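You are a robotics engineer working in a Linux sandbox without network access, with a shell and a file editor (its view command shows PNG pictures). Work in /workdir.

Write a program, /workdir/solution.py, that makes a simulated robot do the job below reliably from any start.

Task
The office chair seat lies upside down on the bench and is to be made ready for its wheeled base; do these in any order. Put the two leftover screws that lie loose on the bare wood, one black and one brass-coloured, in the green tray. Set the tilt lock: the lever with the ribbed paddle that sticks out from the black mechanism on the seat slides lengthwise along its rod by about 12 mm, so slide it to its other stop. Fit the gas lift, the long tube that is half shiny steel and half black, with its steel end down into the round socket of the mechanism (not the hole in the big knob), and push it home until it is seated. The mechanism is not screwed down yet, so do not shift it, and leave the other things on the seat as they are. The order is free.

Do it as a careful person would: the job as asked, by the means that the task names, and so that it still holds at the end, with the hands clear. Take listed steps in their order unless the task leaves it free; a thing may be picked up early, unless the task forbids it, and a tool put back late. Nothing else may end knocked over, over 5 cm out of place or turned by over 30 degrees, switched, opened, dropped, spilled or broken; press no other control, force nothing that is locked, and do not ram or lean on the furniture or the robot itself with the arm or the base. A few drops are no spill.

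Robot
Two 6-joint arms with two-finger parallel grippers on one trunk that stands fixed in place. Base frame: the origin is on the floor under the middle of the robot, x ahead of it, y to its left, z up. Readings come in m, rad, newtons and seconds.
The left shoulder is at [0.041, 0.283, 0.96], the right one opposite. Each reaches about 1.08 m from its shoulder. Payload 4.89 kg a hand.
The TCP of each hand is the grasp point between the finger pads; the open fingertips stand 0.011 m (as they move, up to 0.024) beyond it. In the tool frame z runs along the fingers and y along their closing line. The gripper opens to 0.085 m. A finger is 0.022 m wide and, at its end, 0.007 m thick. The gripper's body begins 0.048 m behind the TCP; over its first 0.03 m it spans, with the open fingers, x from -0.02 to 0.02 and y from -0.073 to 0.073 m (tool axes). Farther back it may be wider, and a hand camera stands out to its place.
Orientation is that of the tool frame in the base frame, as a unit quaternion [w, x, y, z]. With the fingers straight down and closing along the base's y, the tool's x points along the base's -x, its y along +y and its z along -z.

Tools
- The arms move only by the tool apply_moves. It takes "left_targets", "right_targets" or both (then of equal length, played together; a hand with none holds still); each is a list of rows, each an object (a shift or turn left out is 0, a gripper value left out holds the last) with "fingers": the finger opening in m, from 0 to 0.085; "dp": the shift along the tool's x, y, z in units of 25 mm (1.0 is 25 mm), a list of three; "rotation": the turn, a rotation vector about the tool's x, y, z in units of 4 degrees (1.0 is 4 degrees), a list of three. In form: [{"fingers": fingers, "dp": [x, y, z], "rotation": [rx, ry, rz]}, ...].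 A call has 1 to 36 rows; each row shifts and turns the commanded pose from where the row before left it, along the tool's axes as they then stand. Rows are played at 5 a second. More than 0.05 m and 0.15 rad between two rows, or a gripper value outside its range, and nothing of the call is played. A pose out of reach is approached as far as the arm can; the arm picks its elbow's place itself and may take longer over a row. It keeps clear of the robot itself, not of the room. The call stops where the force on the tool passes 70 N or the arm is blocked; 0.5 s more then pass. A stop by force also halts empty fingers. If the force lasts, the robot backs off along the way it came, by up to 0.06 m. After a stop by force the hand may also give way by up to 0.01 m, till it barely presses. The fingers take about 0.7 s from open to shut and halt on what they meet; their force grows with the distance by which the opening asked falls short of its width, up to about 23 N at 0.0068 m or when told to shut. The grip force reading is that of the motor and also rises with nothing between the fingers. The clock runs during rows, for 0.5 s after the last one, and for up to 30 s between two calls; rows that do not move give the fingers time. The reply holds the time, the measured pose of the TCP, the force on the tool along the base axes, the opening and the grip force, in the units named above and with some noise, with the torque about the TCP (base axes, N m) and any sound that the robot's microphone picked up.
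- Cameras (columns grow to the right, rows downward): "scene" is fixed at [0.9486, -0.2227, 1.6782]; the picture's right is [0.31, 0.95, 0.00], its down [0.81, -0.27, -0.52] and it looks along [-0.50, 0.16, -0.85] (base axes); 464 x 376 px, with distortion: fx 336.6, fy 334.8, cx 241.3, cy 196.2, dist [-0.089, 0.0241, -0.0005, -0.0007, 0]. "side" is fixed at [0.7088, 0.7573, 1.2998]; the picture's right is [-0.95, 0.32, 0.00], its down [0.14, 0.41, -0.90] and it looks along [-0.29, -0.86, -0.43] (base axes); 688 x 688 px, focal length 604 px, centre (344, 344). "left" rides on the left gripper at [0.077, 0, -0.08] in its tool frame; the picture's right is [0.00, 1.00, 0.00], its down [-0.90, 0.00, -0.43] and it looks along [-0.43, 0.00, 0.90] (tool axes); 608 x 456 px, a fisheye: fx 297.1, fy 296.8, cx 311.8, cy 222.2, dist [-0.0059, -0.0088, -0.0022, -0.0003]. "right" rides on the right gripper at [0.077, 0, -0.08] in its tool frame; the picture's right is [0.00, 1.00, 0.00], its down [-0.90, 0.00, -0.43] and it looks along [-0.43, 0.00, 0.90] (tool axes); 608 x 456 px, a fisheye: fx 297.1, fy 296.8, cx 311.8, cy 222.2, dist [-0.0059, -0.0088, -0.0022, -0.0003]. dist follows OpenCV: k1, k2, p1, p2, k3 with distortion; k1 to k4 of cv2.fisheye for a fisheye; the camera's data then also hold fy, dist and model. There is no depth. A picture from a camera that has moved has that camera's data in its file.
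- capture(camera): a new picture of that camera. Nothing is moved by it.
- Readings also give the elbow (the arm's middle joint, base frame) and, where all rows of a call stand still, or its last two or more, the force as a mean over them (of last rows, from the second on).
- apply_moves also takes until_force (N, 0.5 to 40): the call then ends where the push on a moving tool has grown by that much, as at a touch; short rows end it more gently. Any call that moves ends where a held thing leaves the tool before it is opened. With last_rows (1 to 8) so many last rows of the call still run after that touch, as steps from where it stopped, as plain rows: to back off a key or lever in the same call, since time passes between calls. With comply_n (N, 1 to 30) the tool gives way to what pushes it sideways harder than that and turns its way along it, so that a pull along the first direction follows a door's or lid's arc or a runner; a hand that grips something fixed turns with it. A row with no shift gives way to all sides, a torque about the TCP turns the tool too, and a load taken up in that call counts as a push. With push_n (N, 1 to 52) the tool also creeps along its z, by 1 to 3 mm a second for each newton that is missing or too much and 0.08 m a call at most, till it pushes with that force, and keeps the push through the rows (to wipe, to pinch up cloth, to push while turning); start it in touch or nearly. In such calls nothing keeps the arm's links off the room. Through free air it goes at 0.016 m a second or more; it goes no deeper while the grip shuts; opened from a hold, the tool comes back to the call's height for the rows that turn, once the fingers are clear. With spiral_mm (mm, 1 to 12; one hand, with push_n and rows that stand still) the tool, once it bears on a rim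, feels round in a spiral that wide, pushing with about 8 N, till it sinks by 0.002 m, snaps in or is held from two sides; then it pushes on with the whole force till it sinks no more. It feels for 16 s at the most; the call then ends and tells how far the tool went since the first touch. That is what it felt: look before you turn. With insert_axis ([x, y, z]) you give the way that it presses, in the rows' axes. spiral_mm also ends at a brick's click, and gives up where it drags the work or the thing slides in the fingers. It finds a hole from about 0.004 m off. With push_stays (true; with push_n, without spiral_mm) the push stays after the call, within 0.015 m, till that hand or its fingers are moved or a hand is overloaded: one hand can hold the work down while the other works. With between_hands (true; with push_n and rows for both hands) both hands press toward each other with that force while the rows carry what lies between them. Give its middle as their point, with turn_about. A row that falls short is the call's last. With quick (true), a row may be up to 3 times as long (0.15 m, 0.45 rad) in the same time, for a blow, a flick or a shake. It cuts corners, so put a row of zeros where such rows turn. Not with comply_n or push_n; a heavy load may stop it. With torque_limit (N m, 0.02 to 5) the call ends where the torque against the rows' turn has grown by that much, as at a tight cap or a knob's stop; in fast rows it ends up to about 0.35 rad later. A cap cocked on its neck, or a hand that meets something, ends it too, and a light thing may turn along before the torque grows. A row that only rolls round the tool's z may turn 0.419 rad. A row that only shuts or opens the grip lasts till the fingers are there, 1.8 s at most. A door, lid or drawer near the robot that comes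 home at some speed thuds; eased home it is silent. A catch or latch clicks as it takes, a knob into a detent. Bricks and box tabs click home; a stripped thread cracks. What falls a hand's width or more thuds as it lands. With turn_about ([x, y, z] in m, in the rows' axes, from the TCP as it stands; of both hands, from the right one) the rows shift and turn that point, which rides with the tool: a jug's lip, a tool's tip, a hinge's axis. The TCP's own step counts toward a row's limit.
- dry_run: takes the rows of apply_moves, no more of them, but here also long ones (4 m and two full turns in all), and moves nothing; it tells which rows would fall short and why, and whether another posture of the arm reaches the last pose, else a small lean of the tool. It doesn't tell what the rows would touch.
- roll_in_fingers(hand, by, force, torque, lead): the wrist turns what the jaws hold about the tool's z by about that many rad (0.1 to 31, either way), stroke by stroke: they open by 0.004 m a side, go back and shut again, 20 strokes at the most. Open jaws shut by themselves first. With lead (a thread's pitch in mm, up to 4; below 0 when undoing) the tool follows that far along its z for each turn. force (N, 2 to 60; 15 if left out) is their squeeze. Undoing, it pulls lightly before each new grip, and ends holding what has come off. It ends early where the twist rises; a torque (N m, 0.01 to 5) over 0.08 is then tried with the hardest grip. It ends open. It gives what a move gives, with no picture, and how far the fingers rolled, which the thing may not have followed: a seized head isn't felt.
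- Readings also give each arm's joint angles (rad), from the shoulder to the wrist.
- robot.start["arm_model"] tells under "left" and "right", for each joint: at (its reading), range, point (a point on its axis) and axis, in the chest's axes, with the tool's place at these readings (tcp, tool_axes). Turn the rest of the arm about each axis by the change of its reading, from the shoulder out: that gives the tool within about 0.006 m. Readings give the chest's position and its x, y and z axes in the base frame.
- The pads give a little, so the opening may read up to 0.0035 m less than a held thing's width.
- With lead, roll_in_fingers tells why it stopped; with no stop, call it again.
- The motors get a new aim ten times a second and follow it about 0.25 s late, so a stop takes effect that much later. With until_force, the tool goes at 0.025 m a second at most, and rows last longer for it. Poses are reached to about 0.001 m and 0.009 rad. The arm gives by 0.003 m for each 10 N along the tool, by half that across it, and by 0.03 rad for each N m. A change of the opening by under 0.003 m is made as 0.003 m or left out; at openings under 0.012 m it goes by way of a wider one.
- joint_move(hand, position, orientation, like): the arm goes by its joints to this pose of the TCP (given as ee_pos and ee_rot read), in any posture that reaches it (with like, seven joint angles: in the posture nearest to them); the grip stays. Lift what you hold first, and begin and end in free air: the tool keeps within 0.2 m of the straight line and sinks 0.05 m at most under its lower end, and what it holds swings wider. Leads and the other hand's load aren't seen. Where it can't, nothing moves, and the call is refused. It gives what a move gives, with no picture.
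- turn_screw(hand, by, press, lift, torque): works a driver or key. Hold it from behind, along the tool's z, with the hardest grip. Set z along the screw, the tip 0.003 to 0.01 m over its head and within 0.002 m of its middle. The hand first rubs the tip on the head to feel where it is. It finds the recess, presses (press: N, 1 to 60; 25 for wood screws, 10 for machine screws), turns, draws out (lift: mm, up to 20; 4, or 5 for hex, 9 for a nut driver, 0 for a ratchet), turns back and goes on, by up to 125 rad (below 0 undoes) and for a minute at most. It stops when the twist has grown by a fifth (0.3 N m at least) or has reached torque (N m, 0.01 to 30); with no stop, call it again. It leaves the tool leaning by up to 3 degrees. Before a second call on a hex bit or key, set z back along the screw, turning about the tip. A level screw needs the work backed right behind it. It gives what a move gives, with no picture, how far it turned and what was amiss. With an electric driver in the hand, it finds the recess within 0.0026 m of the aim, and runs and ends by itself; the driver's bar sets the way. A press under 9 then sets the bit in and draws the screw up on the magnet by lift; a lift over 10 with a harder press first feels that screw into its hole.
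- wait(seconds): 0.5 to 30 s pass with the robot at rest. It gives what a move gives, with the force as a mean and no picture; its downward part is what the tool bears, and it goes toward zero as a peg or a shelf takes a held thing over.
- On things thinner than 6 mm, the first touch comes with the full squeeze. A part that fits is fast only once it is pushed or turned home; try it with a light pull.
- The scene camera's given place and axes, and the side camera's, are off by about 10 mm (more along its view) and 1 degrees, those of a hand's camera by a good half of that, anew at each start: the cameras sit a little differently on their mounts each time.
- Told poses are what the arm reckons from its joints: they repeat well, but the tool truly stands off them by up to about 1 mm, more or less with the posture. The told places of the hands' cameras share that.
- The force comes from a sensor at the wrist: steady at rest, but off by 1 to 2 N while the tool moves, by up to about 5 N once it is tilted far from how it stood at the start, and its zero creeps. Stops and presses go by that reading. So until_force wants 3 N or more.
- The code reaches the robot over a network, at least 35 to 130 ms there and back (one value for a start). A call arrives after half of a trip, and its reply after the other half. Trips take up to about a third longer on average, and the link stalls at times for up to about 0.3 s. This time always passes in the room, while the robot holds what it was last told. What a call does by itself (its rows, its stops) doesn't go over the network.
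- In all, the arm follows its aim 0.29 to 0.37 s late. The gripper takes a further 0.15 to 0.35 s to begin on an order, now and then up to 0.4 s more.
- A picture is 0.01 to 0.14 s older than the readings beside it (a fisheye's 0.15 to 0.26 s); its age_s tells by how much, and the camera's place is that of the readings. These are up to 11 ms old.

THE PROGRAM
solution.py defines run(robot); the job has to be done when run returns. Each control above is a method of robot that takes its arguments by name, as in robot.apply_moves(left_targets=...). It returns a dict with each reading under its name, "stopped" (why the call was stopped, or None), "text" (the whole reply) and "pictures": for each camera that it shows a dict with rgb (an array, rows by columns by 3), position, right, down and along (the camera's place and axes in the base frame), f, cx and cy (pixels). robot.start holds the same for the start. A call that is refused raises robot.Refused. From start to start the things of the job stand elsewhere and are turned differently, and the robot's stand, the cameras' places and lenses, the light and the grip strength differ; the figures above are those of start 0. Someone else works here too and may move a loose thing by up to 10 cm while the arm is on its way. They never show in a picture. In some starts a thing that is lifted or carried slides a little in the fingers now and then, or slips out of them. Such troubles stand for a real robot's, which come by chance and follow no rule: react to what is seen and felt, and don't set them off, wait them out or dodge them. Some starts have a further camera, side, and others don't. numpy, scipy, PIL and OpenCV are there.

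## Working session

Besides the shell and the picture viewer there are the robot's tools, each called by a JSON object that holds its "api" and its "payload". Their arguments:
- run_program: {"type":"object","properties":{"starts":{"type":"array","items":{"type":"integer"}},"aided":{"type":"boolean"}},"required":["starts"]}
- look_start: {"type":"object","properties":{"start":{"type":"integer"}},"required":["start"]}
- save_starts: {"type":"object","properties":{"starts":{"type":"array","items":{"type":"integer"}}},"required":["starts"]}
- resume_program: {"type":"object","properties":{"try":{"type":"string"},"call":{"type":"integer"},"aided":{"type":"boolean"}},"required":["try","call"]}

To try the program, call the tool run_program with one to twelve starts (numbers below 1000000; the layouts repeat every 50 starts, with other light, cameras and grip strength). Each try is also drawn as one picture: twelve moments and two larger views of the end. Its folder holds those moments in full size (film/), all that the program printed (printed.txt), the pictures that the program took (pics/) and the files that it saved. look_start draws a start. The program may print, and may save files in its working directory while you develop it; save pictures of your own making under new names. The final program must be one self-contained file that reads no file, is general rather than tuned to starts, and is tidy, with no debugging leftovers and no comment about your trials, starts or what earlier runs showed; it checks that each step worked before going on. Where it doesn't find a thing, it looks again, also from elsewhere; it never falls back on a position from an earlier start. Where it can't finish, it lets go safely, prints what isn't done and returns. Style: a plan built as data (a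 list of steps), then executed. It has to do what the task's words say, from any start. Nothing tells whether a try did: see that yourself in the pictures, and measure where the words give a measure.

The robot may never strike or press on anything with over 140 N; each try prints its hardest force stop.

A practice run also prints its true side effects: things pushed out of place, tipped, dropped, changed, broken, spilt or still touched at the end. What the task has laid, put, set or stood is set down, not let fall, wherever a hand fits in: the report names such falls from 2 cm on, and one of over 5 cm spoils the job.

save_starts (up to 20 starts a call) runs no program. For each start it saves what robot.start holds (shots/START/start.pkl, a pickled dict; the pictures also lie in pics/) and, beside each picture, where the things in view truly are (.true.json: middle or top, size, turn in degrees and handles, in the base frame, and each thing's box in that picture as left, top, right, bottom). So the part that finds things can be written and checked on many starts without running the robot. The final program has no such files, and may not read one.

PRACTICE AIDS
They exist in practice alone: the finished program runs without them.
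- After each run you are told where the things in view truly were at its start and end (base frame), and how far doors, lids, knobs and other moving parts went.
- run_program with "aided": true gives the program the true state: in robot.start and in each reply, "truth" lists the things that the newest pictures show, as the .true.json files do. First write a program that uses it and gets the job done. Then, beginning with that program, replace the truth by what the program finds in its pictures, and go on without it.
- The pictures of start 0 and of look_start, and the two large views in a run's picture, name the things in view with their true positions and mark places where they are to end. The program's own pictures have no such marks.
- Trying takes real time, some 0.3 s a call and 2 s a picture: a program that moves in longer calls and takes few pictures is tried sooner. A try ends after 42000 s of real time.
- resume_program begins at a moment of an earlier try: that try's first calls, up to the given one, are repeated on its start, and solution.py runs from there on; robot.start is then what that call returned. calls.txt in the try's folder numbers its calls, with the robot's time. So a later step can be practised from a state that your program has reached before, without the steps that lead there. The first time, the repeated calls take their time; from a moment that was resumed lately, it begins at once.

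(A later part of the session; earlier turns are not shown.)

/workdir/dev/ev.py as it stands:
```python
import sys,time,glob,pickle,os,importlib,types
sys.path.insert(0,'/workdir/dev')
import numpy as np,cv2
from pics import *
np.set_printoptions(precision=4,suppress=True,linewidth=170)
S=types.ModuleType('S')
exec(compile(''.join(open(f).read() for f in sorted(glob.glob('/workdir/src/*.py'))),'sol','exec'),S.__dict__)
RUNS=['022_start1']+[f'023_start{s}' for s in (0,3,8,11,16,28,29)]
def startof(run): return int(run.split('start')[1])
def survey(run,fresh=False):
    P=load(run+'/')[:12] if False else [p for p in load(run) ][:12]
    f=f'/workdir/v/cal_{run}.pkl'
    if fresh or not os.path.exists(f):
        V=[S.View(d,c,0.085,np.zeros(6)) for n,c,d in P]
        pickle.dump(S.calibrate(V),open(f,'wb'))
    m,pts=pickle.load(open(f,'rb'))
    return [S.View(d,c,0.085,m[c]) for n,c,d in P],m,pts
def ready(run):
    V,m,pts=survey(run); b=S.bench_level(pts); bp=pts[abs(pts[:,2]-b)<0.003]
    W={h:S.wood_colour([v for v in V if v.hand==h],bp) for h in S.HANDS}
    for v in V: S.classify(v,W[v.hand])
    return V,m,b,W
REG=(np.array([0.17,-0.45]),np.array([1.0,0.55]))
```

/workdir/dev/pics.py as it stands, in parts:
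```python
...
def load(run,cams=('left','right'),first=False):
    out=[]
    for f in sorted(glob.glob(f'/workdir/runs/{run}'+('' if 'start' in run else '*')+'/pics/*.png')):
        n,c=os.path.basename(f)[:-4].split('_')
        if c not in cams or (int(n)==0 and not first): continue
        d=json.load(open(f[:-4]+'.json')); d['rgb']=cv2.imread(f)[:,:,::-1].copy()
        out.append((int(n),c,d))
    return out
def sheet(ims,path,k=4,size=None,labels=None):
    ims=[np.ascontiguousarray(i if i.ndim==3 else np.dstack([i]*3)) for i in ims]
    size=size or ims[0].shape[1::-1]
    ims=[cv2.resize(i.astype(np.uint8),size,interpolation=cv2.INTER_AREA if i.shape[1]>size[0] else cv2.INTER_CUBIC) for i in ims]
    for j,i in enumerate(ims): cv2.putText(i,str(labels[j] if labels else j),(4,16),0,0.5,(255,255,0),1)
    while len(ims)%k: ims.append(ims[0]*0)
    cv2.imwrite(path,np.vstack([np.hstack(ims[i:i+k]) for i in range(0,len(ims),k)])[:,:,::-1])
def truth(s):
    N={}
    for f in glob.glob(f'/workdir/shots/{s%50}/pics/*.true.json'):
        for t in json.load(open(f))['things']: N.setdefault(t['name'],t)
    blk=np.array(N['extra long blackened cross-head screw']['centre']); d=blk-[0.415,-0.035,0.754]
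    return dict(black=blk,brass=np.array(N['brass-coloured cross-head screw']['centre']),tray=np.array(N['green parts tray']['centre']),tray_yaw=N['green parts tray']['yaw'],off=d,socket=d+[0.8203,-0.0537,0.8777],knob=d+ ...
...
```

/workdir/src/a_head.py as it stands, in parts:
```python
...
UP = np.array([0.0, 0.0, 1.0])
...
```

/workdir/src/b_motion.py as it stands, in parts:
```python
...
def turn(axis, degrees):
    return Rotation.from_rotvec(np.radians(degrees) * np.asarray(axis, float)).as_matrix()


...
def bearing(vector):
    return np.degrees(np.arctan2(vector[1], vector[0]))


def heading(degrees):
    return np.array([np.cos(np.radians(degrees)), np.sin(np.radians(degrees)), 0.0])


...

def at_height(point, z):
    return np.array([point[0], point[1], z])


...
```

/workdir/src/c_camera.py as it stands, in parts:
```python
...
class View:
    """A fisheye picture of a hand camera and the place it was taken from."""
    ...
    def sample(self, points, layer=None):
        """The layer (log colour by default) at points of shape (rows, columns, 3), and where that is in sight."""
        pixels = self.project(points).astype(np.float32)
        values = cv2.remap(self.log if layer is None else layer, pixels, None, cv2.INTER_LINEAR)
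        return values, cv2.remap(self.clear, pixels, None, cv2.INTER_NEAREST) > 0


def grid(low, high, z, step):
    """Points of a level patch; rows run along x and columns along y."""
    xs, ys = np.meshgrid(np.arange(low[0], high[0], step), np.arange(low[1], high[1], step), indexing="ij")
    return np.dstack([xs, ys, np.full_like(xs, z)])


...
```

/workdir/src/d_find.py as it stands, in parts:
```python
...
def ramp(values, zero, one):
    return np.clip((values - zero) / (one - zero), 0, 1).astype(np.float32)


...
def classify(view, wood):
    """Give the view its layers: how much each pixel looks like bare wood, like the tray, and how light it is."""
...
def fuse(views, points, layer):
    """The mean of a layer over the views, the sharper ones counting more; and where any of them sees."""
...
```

View /workdir/v/a.png

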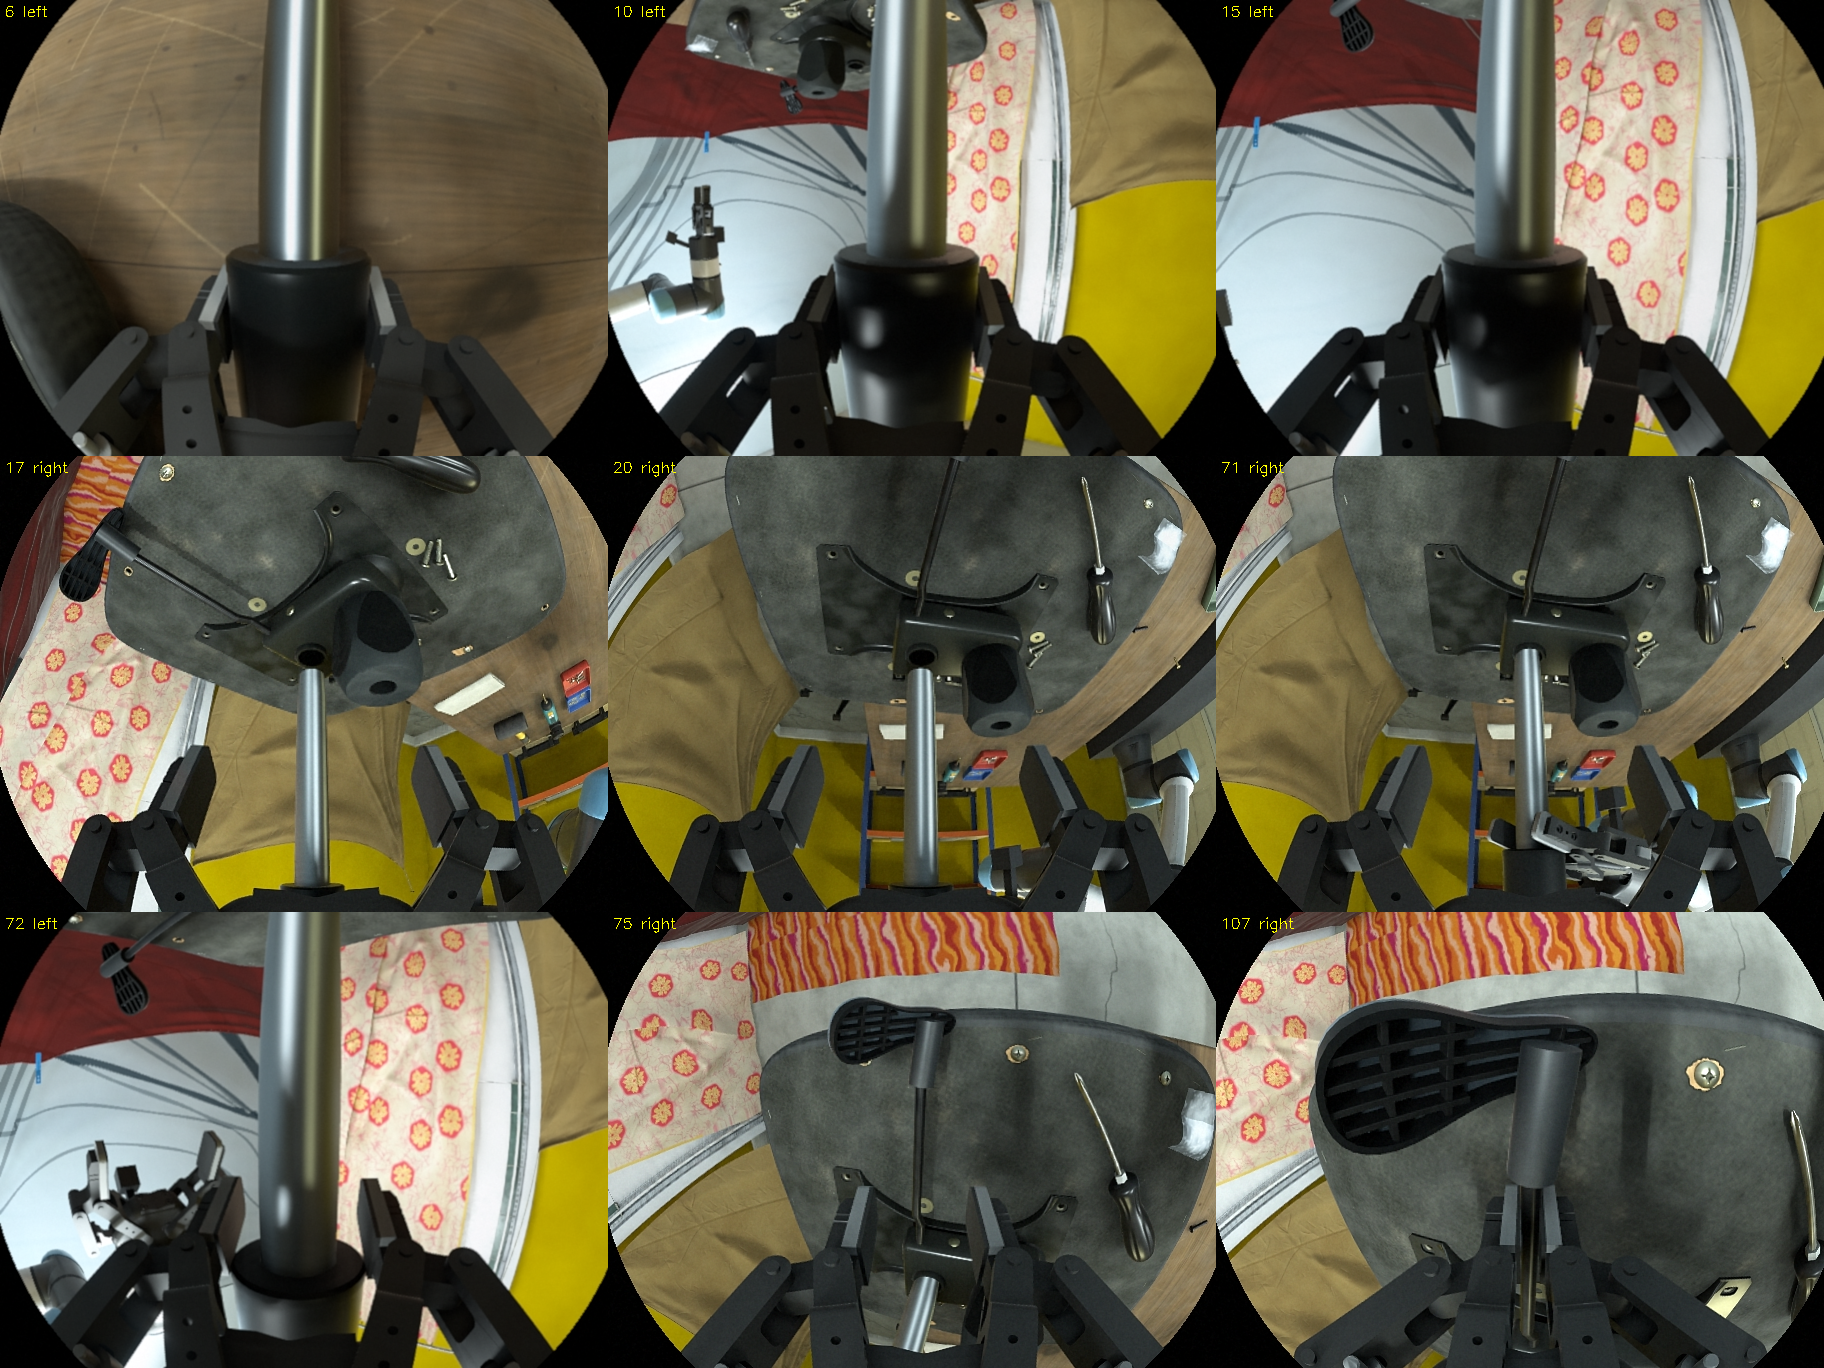

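```bash
cd /workdir
cat > src/e_mech.py <<'E'
# ---------------------------------------------------------------- finding the mechanism

SOCKET_HEIGHT, SOCKET_RADIUS = 0.128, 0.014
KNOB_HEIGHT, KNOB_HOLE_RADIUS, KNOB_RADIUS, KNOB_TO_SOCKET = 0.204, 0.0106, 0.04, 0.0806
ROD_RADIUS, HUB_RADIUS = 0.004, 0.0085
FINE = 0.0002

Sighting = namedtuple("Sighting", "side offset slope score")


def shifted(patch, cells, shear=0.0):
    """The patch as read that many cells (rows, columns) farther on, and by shear more columns for each row."""
    warp = np.float32([[1, shear, cells[1]], [0, 1, cells[0]]])
    return cv2.warpAffine(patch.astype(np.float32), warp, patch.shape[::-1], flags=cv2.INTER_LINEAR | cv2.WARP_INVERSE_MAP)


def hole_score(views, points, radius, gap, contrast):
    """How much each point looks like the middle of a dark round hole."""
    step = points[1, 0, 0] - points[0, 0, 0]
    light, seen = fuse(views, points, "light")
    rays = [heading(angle) / step for angle in range(0, 360, 15)]
    rises = [(shifted(light, ray * (radius + gap)) - shifted(light, ray * (radius - gap)))
             * (shifted(seen, ray * (radius + gap)) * shifted(seen, ray * (radius - gap)) > 0.99) for ray in rays]
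    return np.tanh(np.array(rises) / contrast).mean(axis=0)


def find_mechanism(views, region, bench):
    """The middle of the socket's rim and its bearing from the knob, told apart by their sizes and heights."""
    step = 0.0015
    points = grid(*region, bench + SOCKET_HEIGHT, step)
    socket = hole_score(views, points, SOCKET_RADIUS, 0.0025, 0.25)
    knob = hole_score(views, at_level(points, bench + KNOB_HEIGHT), KNOB_HOLE_RADIUS, 0.0025, 0.25)
    best = Thing(None, 0.0, -1.0)
    for angle in np.arange(-180, 180, 1.0):
        score = (socket + shifted(knob, -heading(angle) * KNOB_TO_SOCKET / step)) / 2
        peak = np.unravel_index(score.argmax(), score.shape)
        if score[peak] > best.score:
            best = Thing(points[peak], angle, score[peak])
    return best


def at_level(points, z):
    return points * [1, 1, 0] + UP * z


def find_socket(view, near):
    """The middle of the socket's rim as one close view shows it."""
    points = grid(near - 0.03, near + 0.03, near[2], FINE)
    score = hole_score([view], points, SOCKET_RADIUS, 0.0012, 0.8)
    peak = np.unravel_index(score.argmax(), score.shape)
    return Thing(points[peak], 0.0, score[peak])


def edge_strip(view, origin, axis, along, reach):
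    """The strength of lengthwise edges in a strip along the axis that faces the camera; and the strip's sideways direction."""
    side = unit(np.cross(axis, view.place - origin))
    across = np.arange(-reach, reach, FINE)
    colour, seen = view.sample(origin + along[:, None, None] * axis + across[:, None] * side)
    rise = np.gradient(cv2.GaussianBlur(colour, (0, 0), 2.0), FINE * 1000, axis=1)
    return np.tanh(np.linalg.norm(rise, axis=2) / 0.4) * cv2.erode(seen.astype(np.uint8), np.ones((1, 15))), side


def sight_rod(view, origin, axis, parts, reach, most_slope):
    """How a round rod of parts (from, to, radius) lies across the view: its offset at the origin and its slope."""
    along = np.arange(parts[0][0], parts[-1][1], 0.001)
    edges, side = edge_strip(view, origin, axis, along, reach)
    distance = np.linalg.norm(np.cross(axis, view.place - origin))
    best = Sighting(side, 0.0, 0.0, -1.0)
    for slope in np.arange(-most_slope, most_slope, 0.002):
        straight = shifted(edges, (0, slope * along[0] / FINE), slope * 0.001 / FINE)
        score = 0
        for start, end, radius in parts:
            profile = straight[(along >= start) & (along < end)].mean(axis=0, keepdims=True)
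            cells = radius / np.sqrt(1 - (radius / distance) ** 2) / FINE
            score += np.sqrt(shifted(profile, (0, cells)) * shifted(profile, (0, -cells)))[0] / len(parts)
        if score.max() > best.score:
            best = Sighting(side, score.argmax() * FINE - reach, slope, score.max())
    return best


def find_tube(views, tip):
    """The lower end and the axis of the steel tube that hangs about upright with that end near tip."""
    axis = UP
    for reach, most_slope in ((0.06, 0.2), (0.025, 0.02)):
        sightings = [sight_rod(view, tip, axis, [(0.03, 0.14, STEEL_RADIUS)], reach, most_slope) for view in views]
        across = np.linalg.pinv([sighting.side for sighting in sightings] + [axis])[:, :-1]
        tip = tip + across @ [sighting.offset for sighting in sightings]
        axis = unit(axis + across @ [sighting.slope for sighting in sightings])
    along = np.arange(-0.04, 0.04, 0.0005)
    drop = 0
    for view, sighting in zip(views, sightings):
        arc = np.linspace(-1.0, 1.0, 15)[:, None]
        skin = STEEL_RADIUS * (np.cos(arc) * np.cross(sighting.side, axis) + np.sin(arc) * sighting.side)
        light = view.sample(tip + along[:, None, None] * axis + skin, view.light)[0]
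        drop += np.tanh(light[8:] - light[:-8]).mean(axis=1)
    return tip + axis * along[drop.argmax() + 4], axis, min(sighting.score for sighting in sightings)


E
python3 - <<'E'
import re
p='/workdir/src/b_motion.py'; s=open(p).read()
s=s.replace('''def at_height(point, z):
    return np.array([point[0], point[1], z])
''','''def unit(vector):
    return vector / np.linalg.norm(vector)


def at_height(points, z):
    return points * np.array([1, 1, 0]) + UP * z
''')
open(p,'w').write(s)
p='/workdir/src/e_mech.py'; s=open(p).read()
s=s.replace('''def at_level(points, z):
    return points * [1, 1, 0] + UP * z


''','').replace('at_level','at_height')
open(p,'w').write(s)
E
cat > /tmp/m2.py <<'E'
from ev import *
for run in RUNS:
    V,m,b,W=ready(run); T=truth(startof(run)); t=time.time()
    r=S.find_mechanism(V,(np.array([.45,-.4]),np.array([1.1,.4])),b)
    print(run,(r.at-T['socket'])*1e3,r.angle,round(r.score,2),round(time.time()-t,1))
V,m,b,W=ready('023_start0'); T=truth(0)
P=load('005_start0'); vs=[S.View(d,c,.085,m[c]) for n,c,d in P if n in(17,20)]
for v in vs: S.classify(v,W[v.hand])
t=time.time()
for v in vs: print(S.find_socket(v,T['socket']+[.003,-.002,0]))
print(time.time()-t)
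for e in ([0,0,0],[.01,-.01,.01],[-.015,0,-.015]):
    t=time.time();print(S.find_tube(vs,T['socket']+[0,0,.02]+e),time.time()-t)
E
dev/py /tmp/m2.py
```

```text
022_start1 [0.2    0.2    0.0172] -4.0 1.0 0.9
023_start0 [0.2    0.2    0.4012] -4.0 1.0 0.8
023_start3 [-2.3     0.7     0.4055] -4.0 0.99 0.7
023_start8 [0.2   0.7   0.476] -4.0 0.99 0.8
023_start11 [-1.8    -0.8    -0.0395] -4.0 0.99 0.8
023_start16 [-0.3     0.2     0.4612] -5.0 0.99 0.8
023_start28 [-0.8     0.7    -0.6812] -3.0 0.99 0.8
023_start29 [-0.8    -1.3    -1.1067] -5.0 0.98 0.8
Thing(at=array([ 0.8201, -0.0537,  0.8777]), angle=0.0, score=np.float32(0.7861317))
Thing(at=array([ 0.8209, -0.0549,  0.8777]), angle=0.0, score=np.float32(0.77330303))
0.07984399795532227
(array([ 0.8215, -0.0521,  0.8997]), array([-0.0005,  0.0048,  1.    ]), np.float32(0.56345916)) 0.13044500350952148
(array([ 0.7999, -0.0736,  0.9172]), array([ 0.0009, -0.0045,  1.    ]), np.float32(0.22281285)) 0.13265347480773926
(array([ 0.8214, -0.0518,  0.8991]), array([0.0011, 0.0029, 1.    ]), np.float32(0.49849206)) 0.128190279006958
```

```bash
cd /workdir; cat > /tmp/m3.py <<'E'
from ev import *
V,m,b,W=ready('023_start0'); T=truth(0)
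P=load('005_start0'); vs=[S.View(d,c,.085,m[c]) for n,c,d in P if n in(17,20)]
for v in vs: S.classify(v,W[v.hand])
ims=[]
for e in ([0,0,0],[.01,-.01,.01]):
  tip=T['socket']+[0,0,.02]+e
  for v in vs:
    al=np.arange(-0.03,.2,S.FINE)
    E,side=S.edge_strip(v,tip,S.UP,al,0.06)
    col=v.sample(tip+al[:,None,None]*S.UP+np.arange(-.06,.06,S.FINE)[:,None]*side,v.rgb)[0]
    ims+=[col[::-1],E[::-1]*255]
    print(S.sight_rod(v,tip,S.UP,[(0.03,.14,.014)],.06,.2))
sheet(ims,'/workdir/v/a.png',8,(220,420))
E
dev/py /tmp/m3.py
```

```text
Sighting(side=array([ 0.6434, -0.7656,  0.    ]), offset=np.float64(-0.0003999999999999976), slope=np.float64(-0.003999999999999837), score=np.float32(0.5515841))
Sighting(side=array([ 0.9951,  0.0987, -0.    ]), offset=np.float64(0.0014000000000000054), slope=np.float64(1.6653345369377348e-16), score=np.float32(0.69840366))
Sighting(side=array([ 0.5992, -0.8006,  0.    ]), offset=np.float64(-0.014999999999999993), slope=np.float64(1.6653345369377348e-16), score=np.float32(0.57879907))
Sighting(side=array([ 0.9981,  0.0612, -0.    ]), offset=np.float64(-0.03219999999999999), slope=np.float64(1.6653345369377348e-16), score=np.float32(0.64575005))
```

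View /workdir/v/a.png

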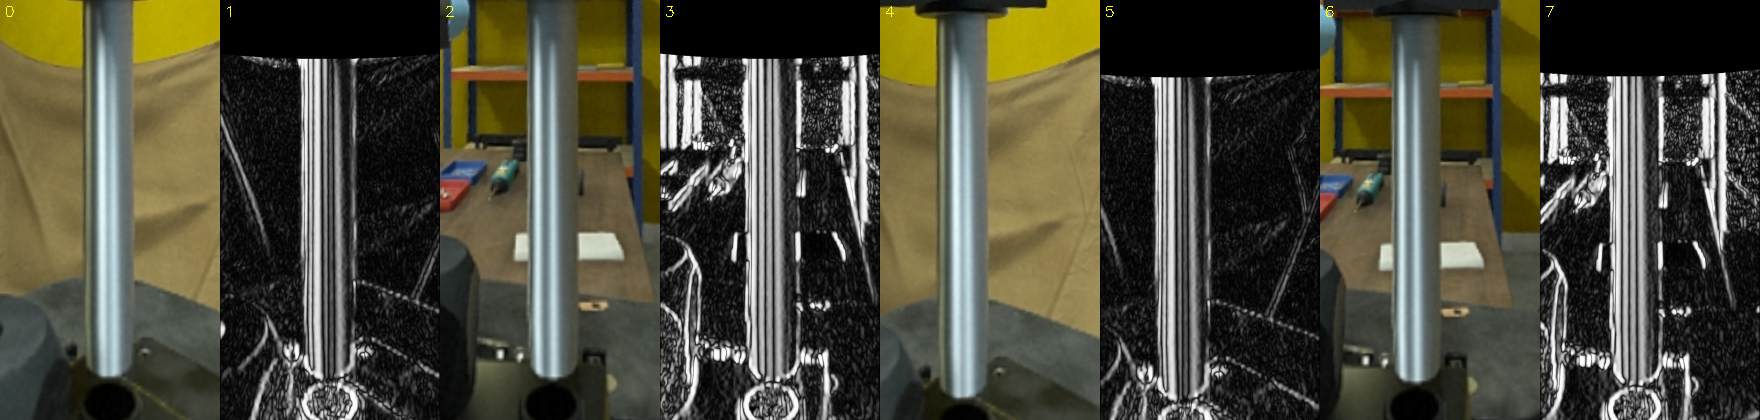

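```bash
cd /workdir; python3 - <<'E'
p='/workdir/src/e_mech.py'; s=open(p).read()
a=s.index('def edge_strip'); b=s.index('def find_tube')
s=s[:a]+'''def edge_strip(view, origin, axis, along, reach):
    """In a strip that faces the camera: its sideways direction, the edges that run along the axis, and those across it."""
    side = unit(np.cross(axis, view.place - origin))
    colour, seen = view.sample(origin + along[:, None, None] * axis + np.arange(-reach, reach, FINE)[:, None] * side)
    seen = cv2.erode(seen.astype(np.uint8), np.ones((5, 15)))
    lengthwise = np.gradient(cv2.GaussianBlur(colour, (0, 0), 2.0), FINE, axis=1)
    crosswise = np.gradient(cv2.GaussianBlur(colour, (0, 0), 3.0), along, axis=0)
    return side, *(np.tanh(np.linalg.norm(rise, axis=2) / full) * seen for rise, full in ((lengthwise, 400), (crosswise, 150)))


def sight_rod(view, origin, axis, parts, reach, most_slope):
    """How a plain round rod of parts (from, to, radius) lies across the view: its offset at the origin and its slope."""
    along = np.arange(parts[0][0], parts[-1][1], 0.001)
    side, *layers = edge_strip(view, origin, axis, along, reach)
    distance = np.linalg.norm(np.cross(axis, view.place - origin))
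    best = Sighting(side, 0.0, 0.0, -1.0)
    for slope in np.arange(-most_slope, most_slope, 0.002):
        straight = [shifted(layer, (0, slope * along[0] / FINE), slope * 0.001 / FINE) for layer in layers]
        score = 0
        for start, end, radius in parts:
            edges, marks = (layer[(along >= start) & (along < end)].mean(axis=0, keepdims=True) for layer in straight)
            cells = radius / np.sqrt(1 - (radius / distance) ** 2) / FINE
            flanks = np.sqrt(shifted(edges, (0, cells)) * shifted(edges, (0, -cells)))
            score += (flanks - 2 * cv2.blur(marks, (int(cells) * 2 - 5, 1)))[0] / len(parts)
        if score.max() > best.score:
            best = Sighting(side, score.argmax() * FINE - reach, slope, score.max())
    return best


'''+s[b:]
s=s.replace("[(0.03, 0.14, STEEL_RADIUS)]","[(0.025, 0.14, STEEL_RADIUS)]")
open(p,'w').write(s)
E
cat > /tmp/m3.py <<'E'
from ev import *
V,m,b,W=ready('023_start0'); T=truth(0)
P=load('005_start0'); vs=[S.View(d,c,.085,m[c]) for n,c,d in P if n in(17,20)]
for v in vs: S.classify(v,W[v.hand])
rng=np.random.default_rng(0)
for i in range(10):
    e=rng.uniform(-.02,.02,3)
    t=time.time();print(e,S.find_tube(vs,T['socket']+[0,0,.02]+e),round(time.time()-t,2))
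ims=[]
tip=T['socket']+[0,0,.02]
for v in vs:
    al=np.arange(-0.03,.2,.001)
    side,E,M=S.edge_strip(v,tip,S.UP,al,0.06)
    ims+=[E[::-1]*255,M[::-1]*255]
vs=[S.View(d,c,.04,m[c]) for n,c,d in P if n in(75,111)]
ax=S.unit(np.array([.06,1,0])); o=np.array([.817,-.259,.865])
for v in vs:
    al=np.arange(-0.07,.16,.001)
    side,E,M=S.edge_strip(v,o,ax,al,0.06)
    col=v.sample(o+al[:,None,None]*ax+np.arange(-.06,.06,S.FINE)[:,None]*side,v.rgb)[0]
    ims+=[col*1.5,E*255,M*255]
    print(S.sight_rod(v,o,ax,[(-.025,-.005,.0085),(.02,.09,.004)],.03,.1))
sheet([np.clip(i,0,255) for i in ims],'/workdir/v/a.png',10,(180,345))
E
dev/py /tmp/m3.py
```

```text
[ 0.0055 -0.0092 -0.0184] (array([ 0.8217, -0.052 ,  0.8993]), array([-0.0024,  0.005 ,  1.    ]), np.float32(0.43988693)) 0.3
[-0.0193  0.0125  0.0165] (array([ 0.8215, -0.052 ,  0.8992]), array([-0.0004,  0.0049,  1.    ]), np.float32(0.5247977)) 0.26
[0.0043 0.0092 0.0017] (array([ 0.8216, -0.0524,  0.8994]), array([-0.0008,  0.0098,  1.    ]), np.float32(0.5144647)) 0.26
[ 0.0174  0.0126 -0.0199] (array([ 0.8217, -0.0521,  0.8993]), array([-0.0023,  0.0058,  1.    ]), np.float32(0.43808487)) 0.26
[ 0.0143 -0.0187  0.0092] (array([ 0.8245, -0.0494,  0.8977]), array([-0.0294, -0.0205,  0.9994]), np.float32(0.4403753)) 0.26
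[-0.013   0.0145  0.0017] (array([ 0.8215, -0.0523,  0.8994]), array([0.0008, 0.009 , 1.    ]), np.float32(0.5147289)) 0.26
[-0.008  -0.0031 -0.0189] (array([ 0.8216, -0.0521,  0.8993]), array([-0.0017,  0.0036,  1.    ]), np.float32(0.4222901)) 0.28
[-0.015   0.0068  0.0059] (array([ 0.8215, -0.0522,  0.8996]), array([-0.0006,  0.0073,  1.    ]), np.float32(0.5221328)) 0.27
[ 0.0046 -0.0047  0.0199] (array([ 0.8218, -0.0517,  0.8991]), array([-0.0023,  0.0034,  1.    ]), np.float32(0.54085904)) 0.27
[0.0192 0.0074 0.006 ] (array([ 0.8216, -0.0521,  0.8992]), array([-0.0007,  0.0073,  1.    ]), np.float32(0.52455544)) 0.27
Sighting(side=array([ 0.9669, -0.058 ,  0.2485]), offset=np.float64(3.469446951953614e-18), slope=np.float64(0.05200000000000013), score=np.float32(0.37450778))
Sighting(side=array([ 0.9651, -0.0579,  0.2555]), offset=np.float64(-0.0009999999999999974), slope=np.float64(0.06600000000000014), score=np.float32(0.2729776))
```

View /workdir/v/a.png

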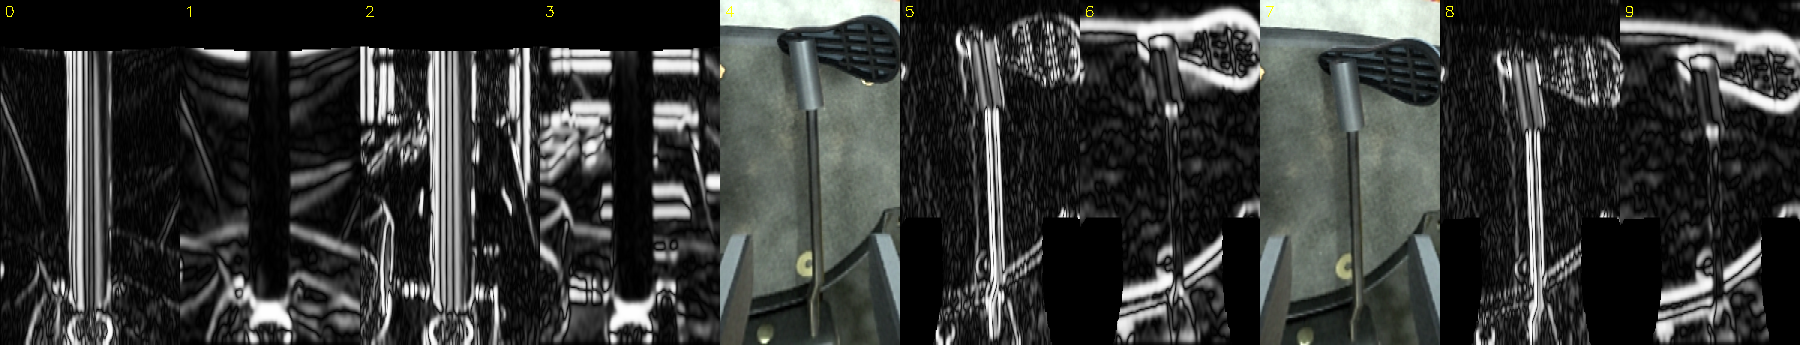

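```bash
cd /workdir; python3 - <<'E'
p='/workdir/src/e_mech.py'; s=open(p).read()
s=s.replace("((0.06, 0.2), (0.025, 0.02))","((0.06, 0.2), (0.035, 0.08), (0.022, 0.014))")
s+='''def find_lever(view, mechanism):
    """Where the paddle's hub begins on the rod, and the rod's direction toward the mechanism."""
    axis = heading(mechanism.angle + 90)
    origin = mechanism.at + turn(UP, mechanism.angle) @ HUB_HALFWAY
    sighting = sight_rod(view, origin, axis, [(-0.028, -0.012, HUB_RADIUS), (0.015, 0.08, ROD_RADIUS)], 0.035, 0.14)
    origin, axis = origin + sighting.offset * sighting.side, unit(axis + sighting.slope * sighting.side)
    along = np.arange(-0.017, 0.017, 0.0004)
    marks = edge_strip(view, origin, axis, along, HUB_RADIUS)[2].mean(axis=1)
    weight = np.maximum(marks - 0.7 * marks.max(), 0)
    return Thing(origin + axis * (weight @ along) / weight.sum(), bearing(axis), min(sighting.score, marks.max() - np.median(marks)))


'''
s=s.replace("FINE = 0.0002","HUB_HALFWAY, LEVER_TRAVEL = np.array([0.009, -0.195, -0.013]), 0.012\nFINE = 0.0002")
open(p,'w').write(s)
E
cat > /tmp/m4.py <<'E'
from ev import *
V,m,b,W=ready('023_start0'); T=truth(0)
P=load('005_start0')
vs=[S.View(d,c,.04,m[c]) for n,c,d in P if n in(75,111)]
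for v in vs: print(S.find_lever(v,S.Thing(T['socket'],-4.,1)))
ims=[]
for run in RUNS:
    V,m,b,W=ready(run); t=time.time()
    for v in V:
        red,green,blue=cv2.split(cv2.GaussianBlur(v.log,(0,0),1.0)-W[v.hand].astype(np.float32))
        v.dull=S.ramp(red-blue,-0.14,-0.3)*S.ramp(v.light,0.15,-0.05)*(1-v.green)
    pts=S.grid(*REG,b,0.005); H=np.zeros(pts.shape[:2])
    for lv in np.arange(.01,.115,.01):
        sm=[v.sample(pts+S.UP*lv,v.dull) for v in V]
        n=sum(s for _,s in sm); tot=sum(a*s for a,s in sm)
        H[(tot>.75*n)&(n>=1)]=lv
    wood=S.fuse(V,pts,'wood')[0]
    ims.append(np.dstack([H*2200,wood*120,H*2200]))
    print(time.time()-t)
sheet(ims,'/workdir/v/a.png',4,(400,332))
E
dev/py /tmp/m4.py
```

```text
Thing(at=array([ 0.8171, -0.2566,  0.8652]), angle=np.float64(83.55151145856246), score=np.float32(0.46042868))
Thing(at=array([ 0.8181, -0.2418,  0.8652]), angle=np.float64(82.89064456626389), score=np.float32(0.32239214))
0.264493465423584
0.2744119167327881
0.2682201862335205
0.25342702865600586
0.23734402656555176
0.2769906520843506
0.26438450813293457
0.2615935802459717
```

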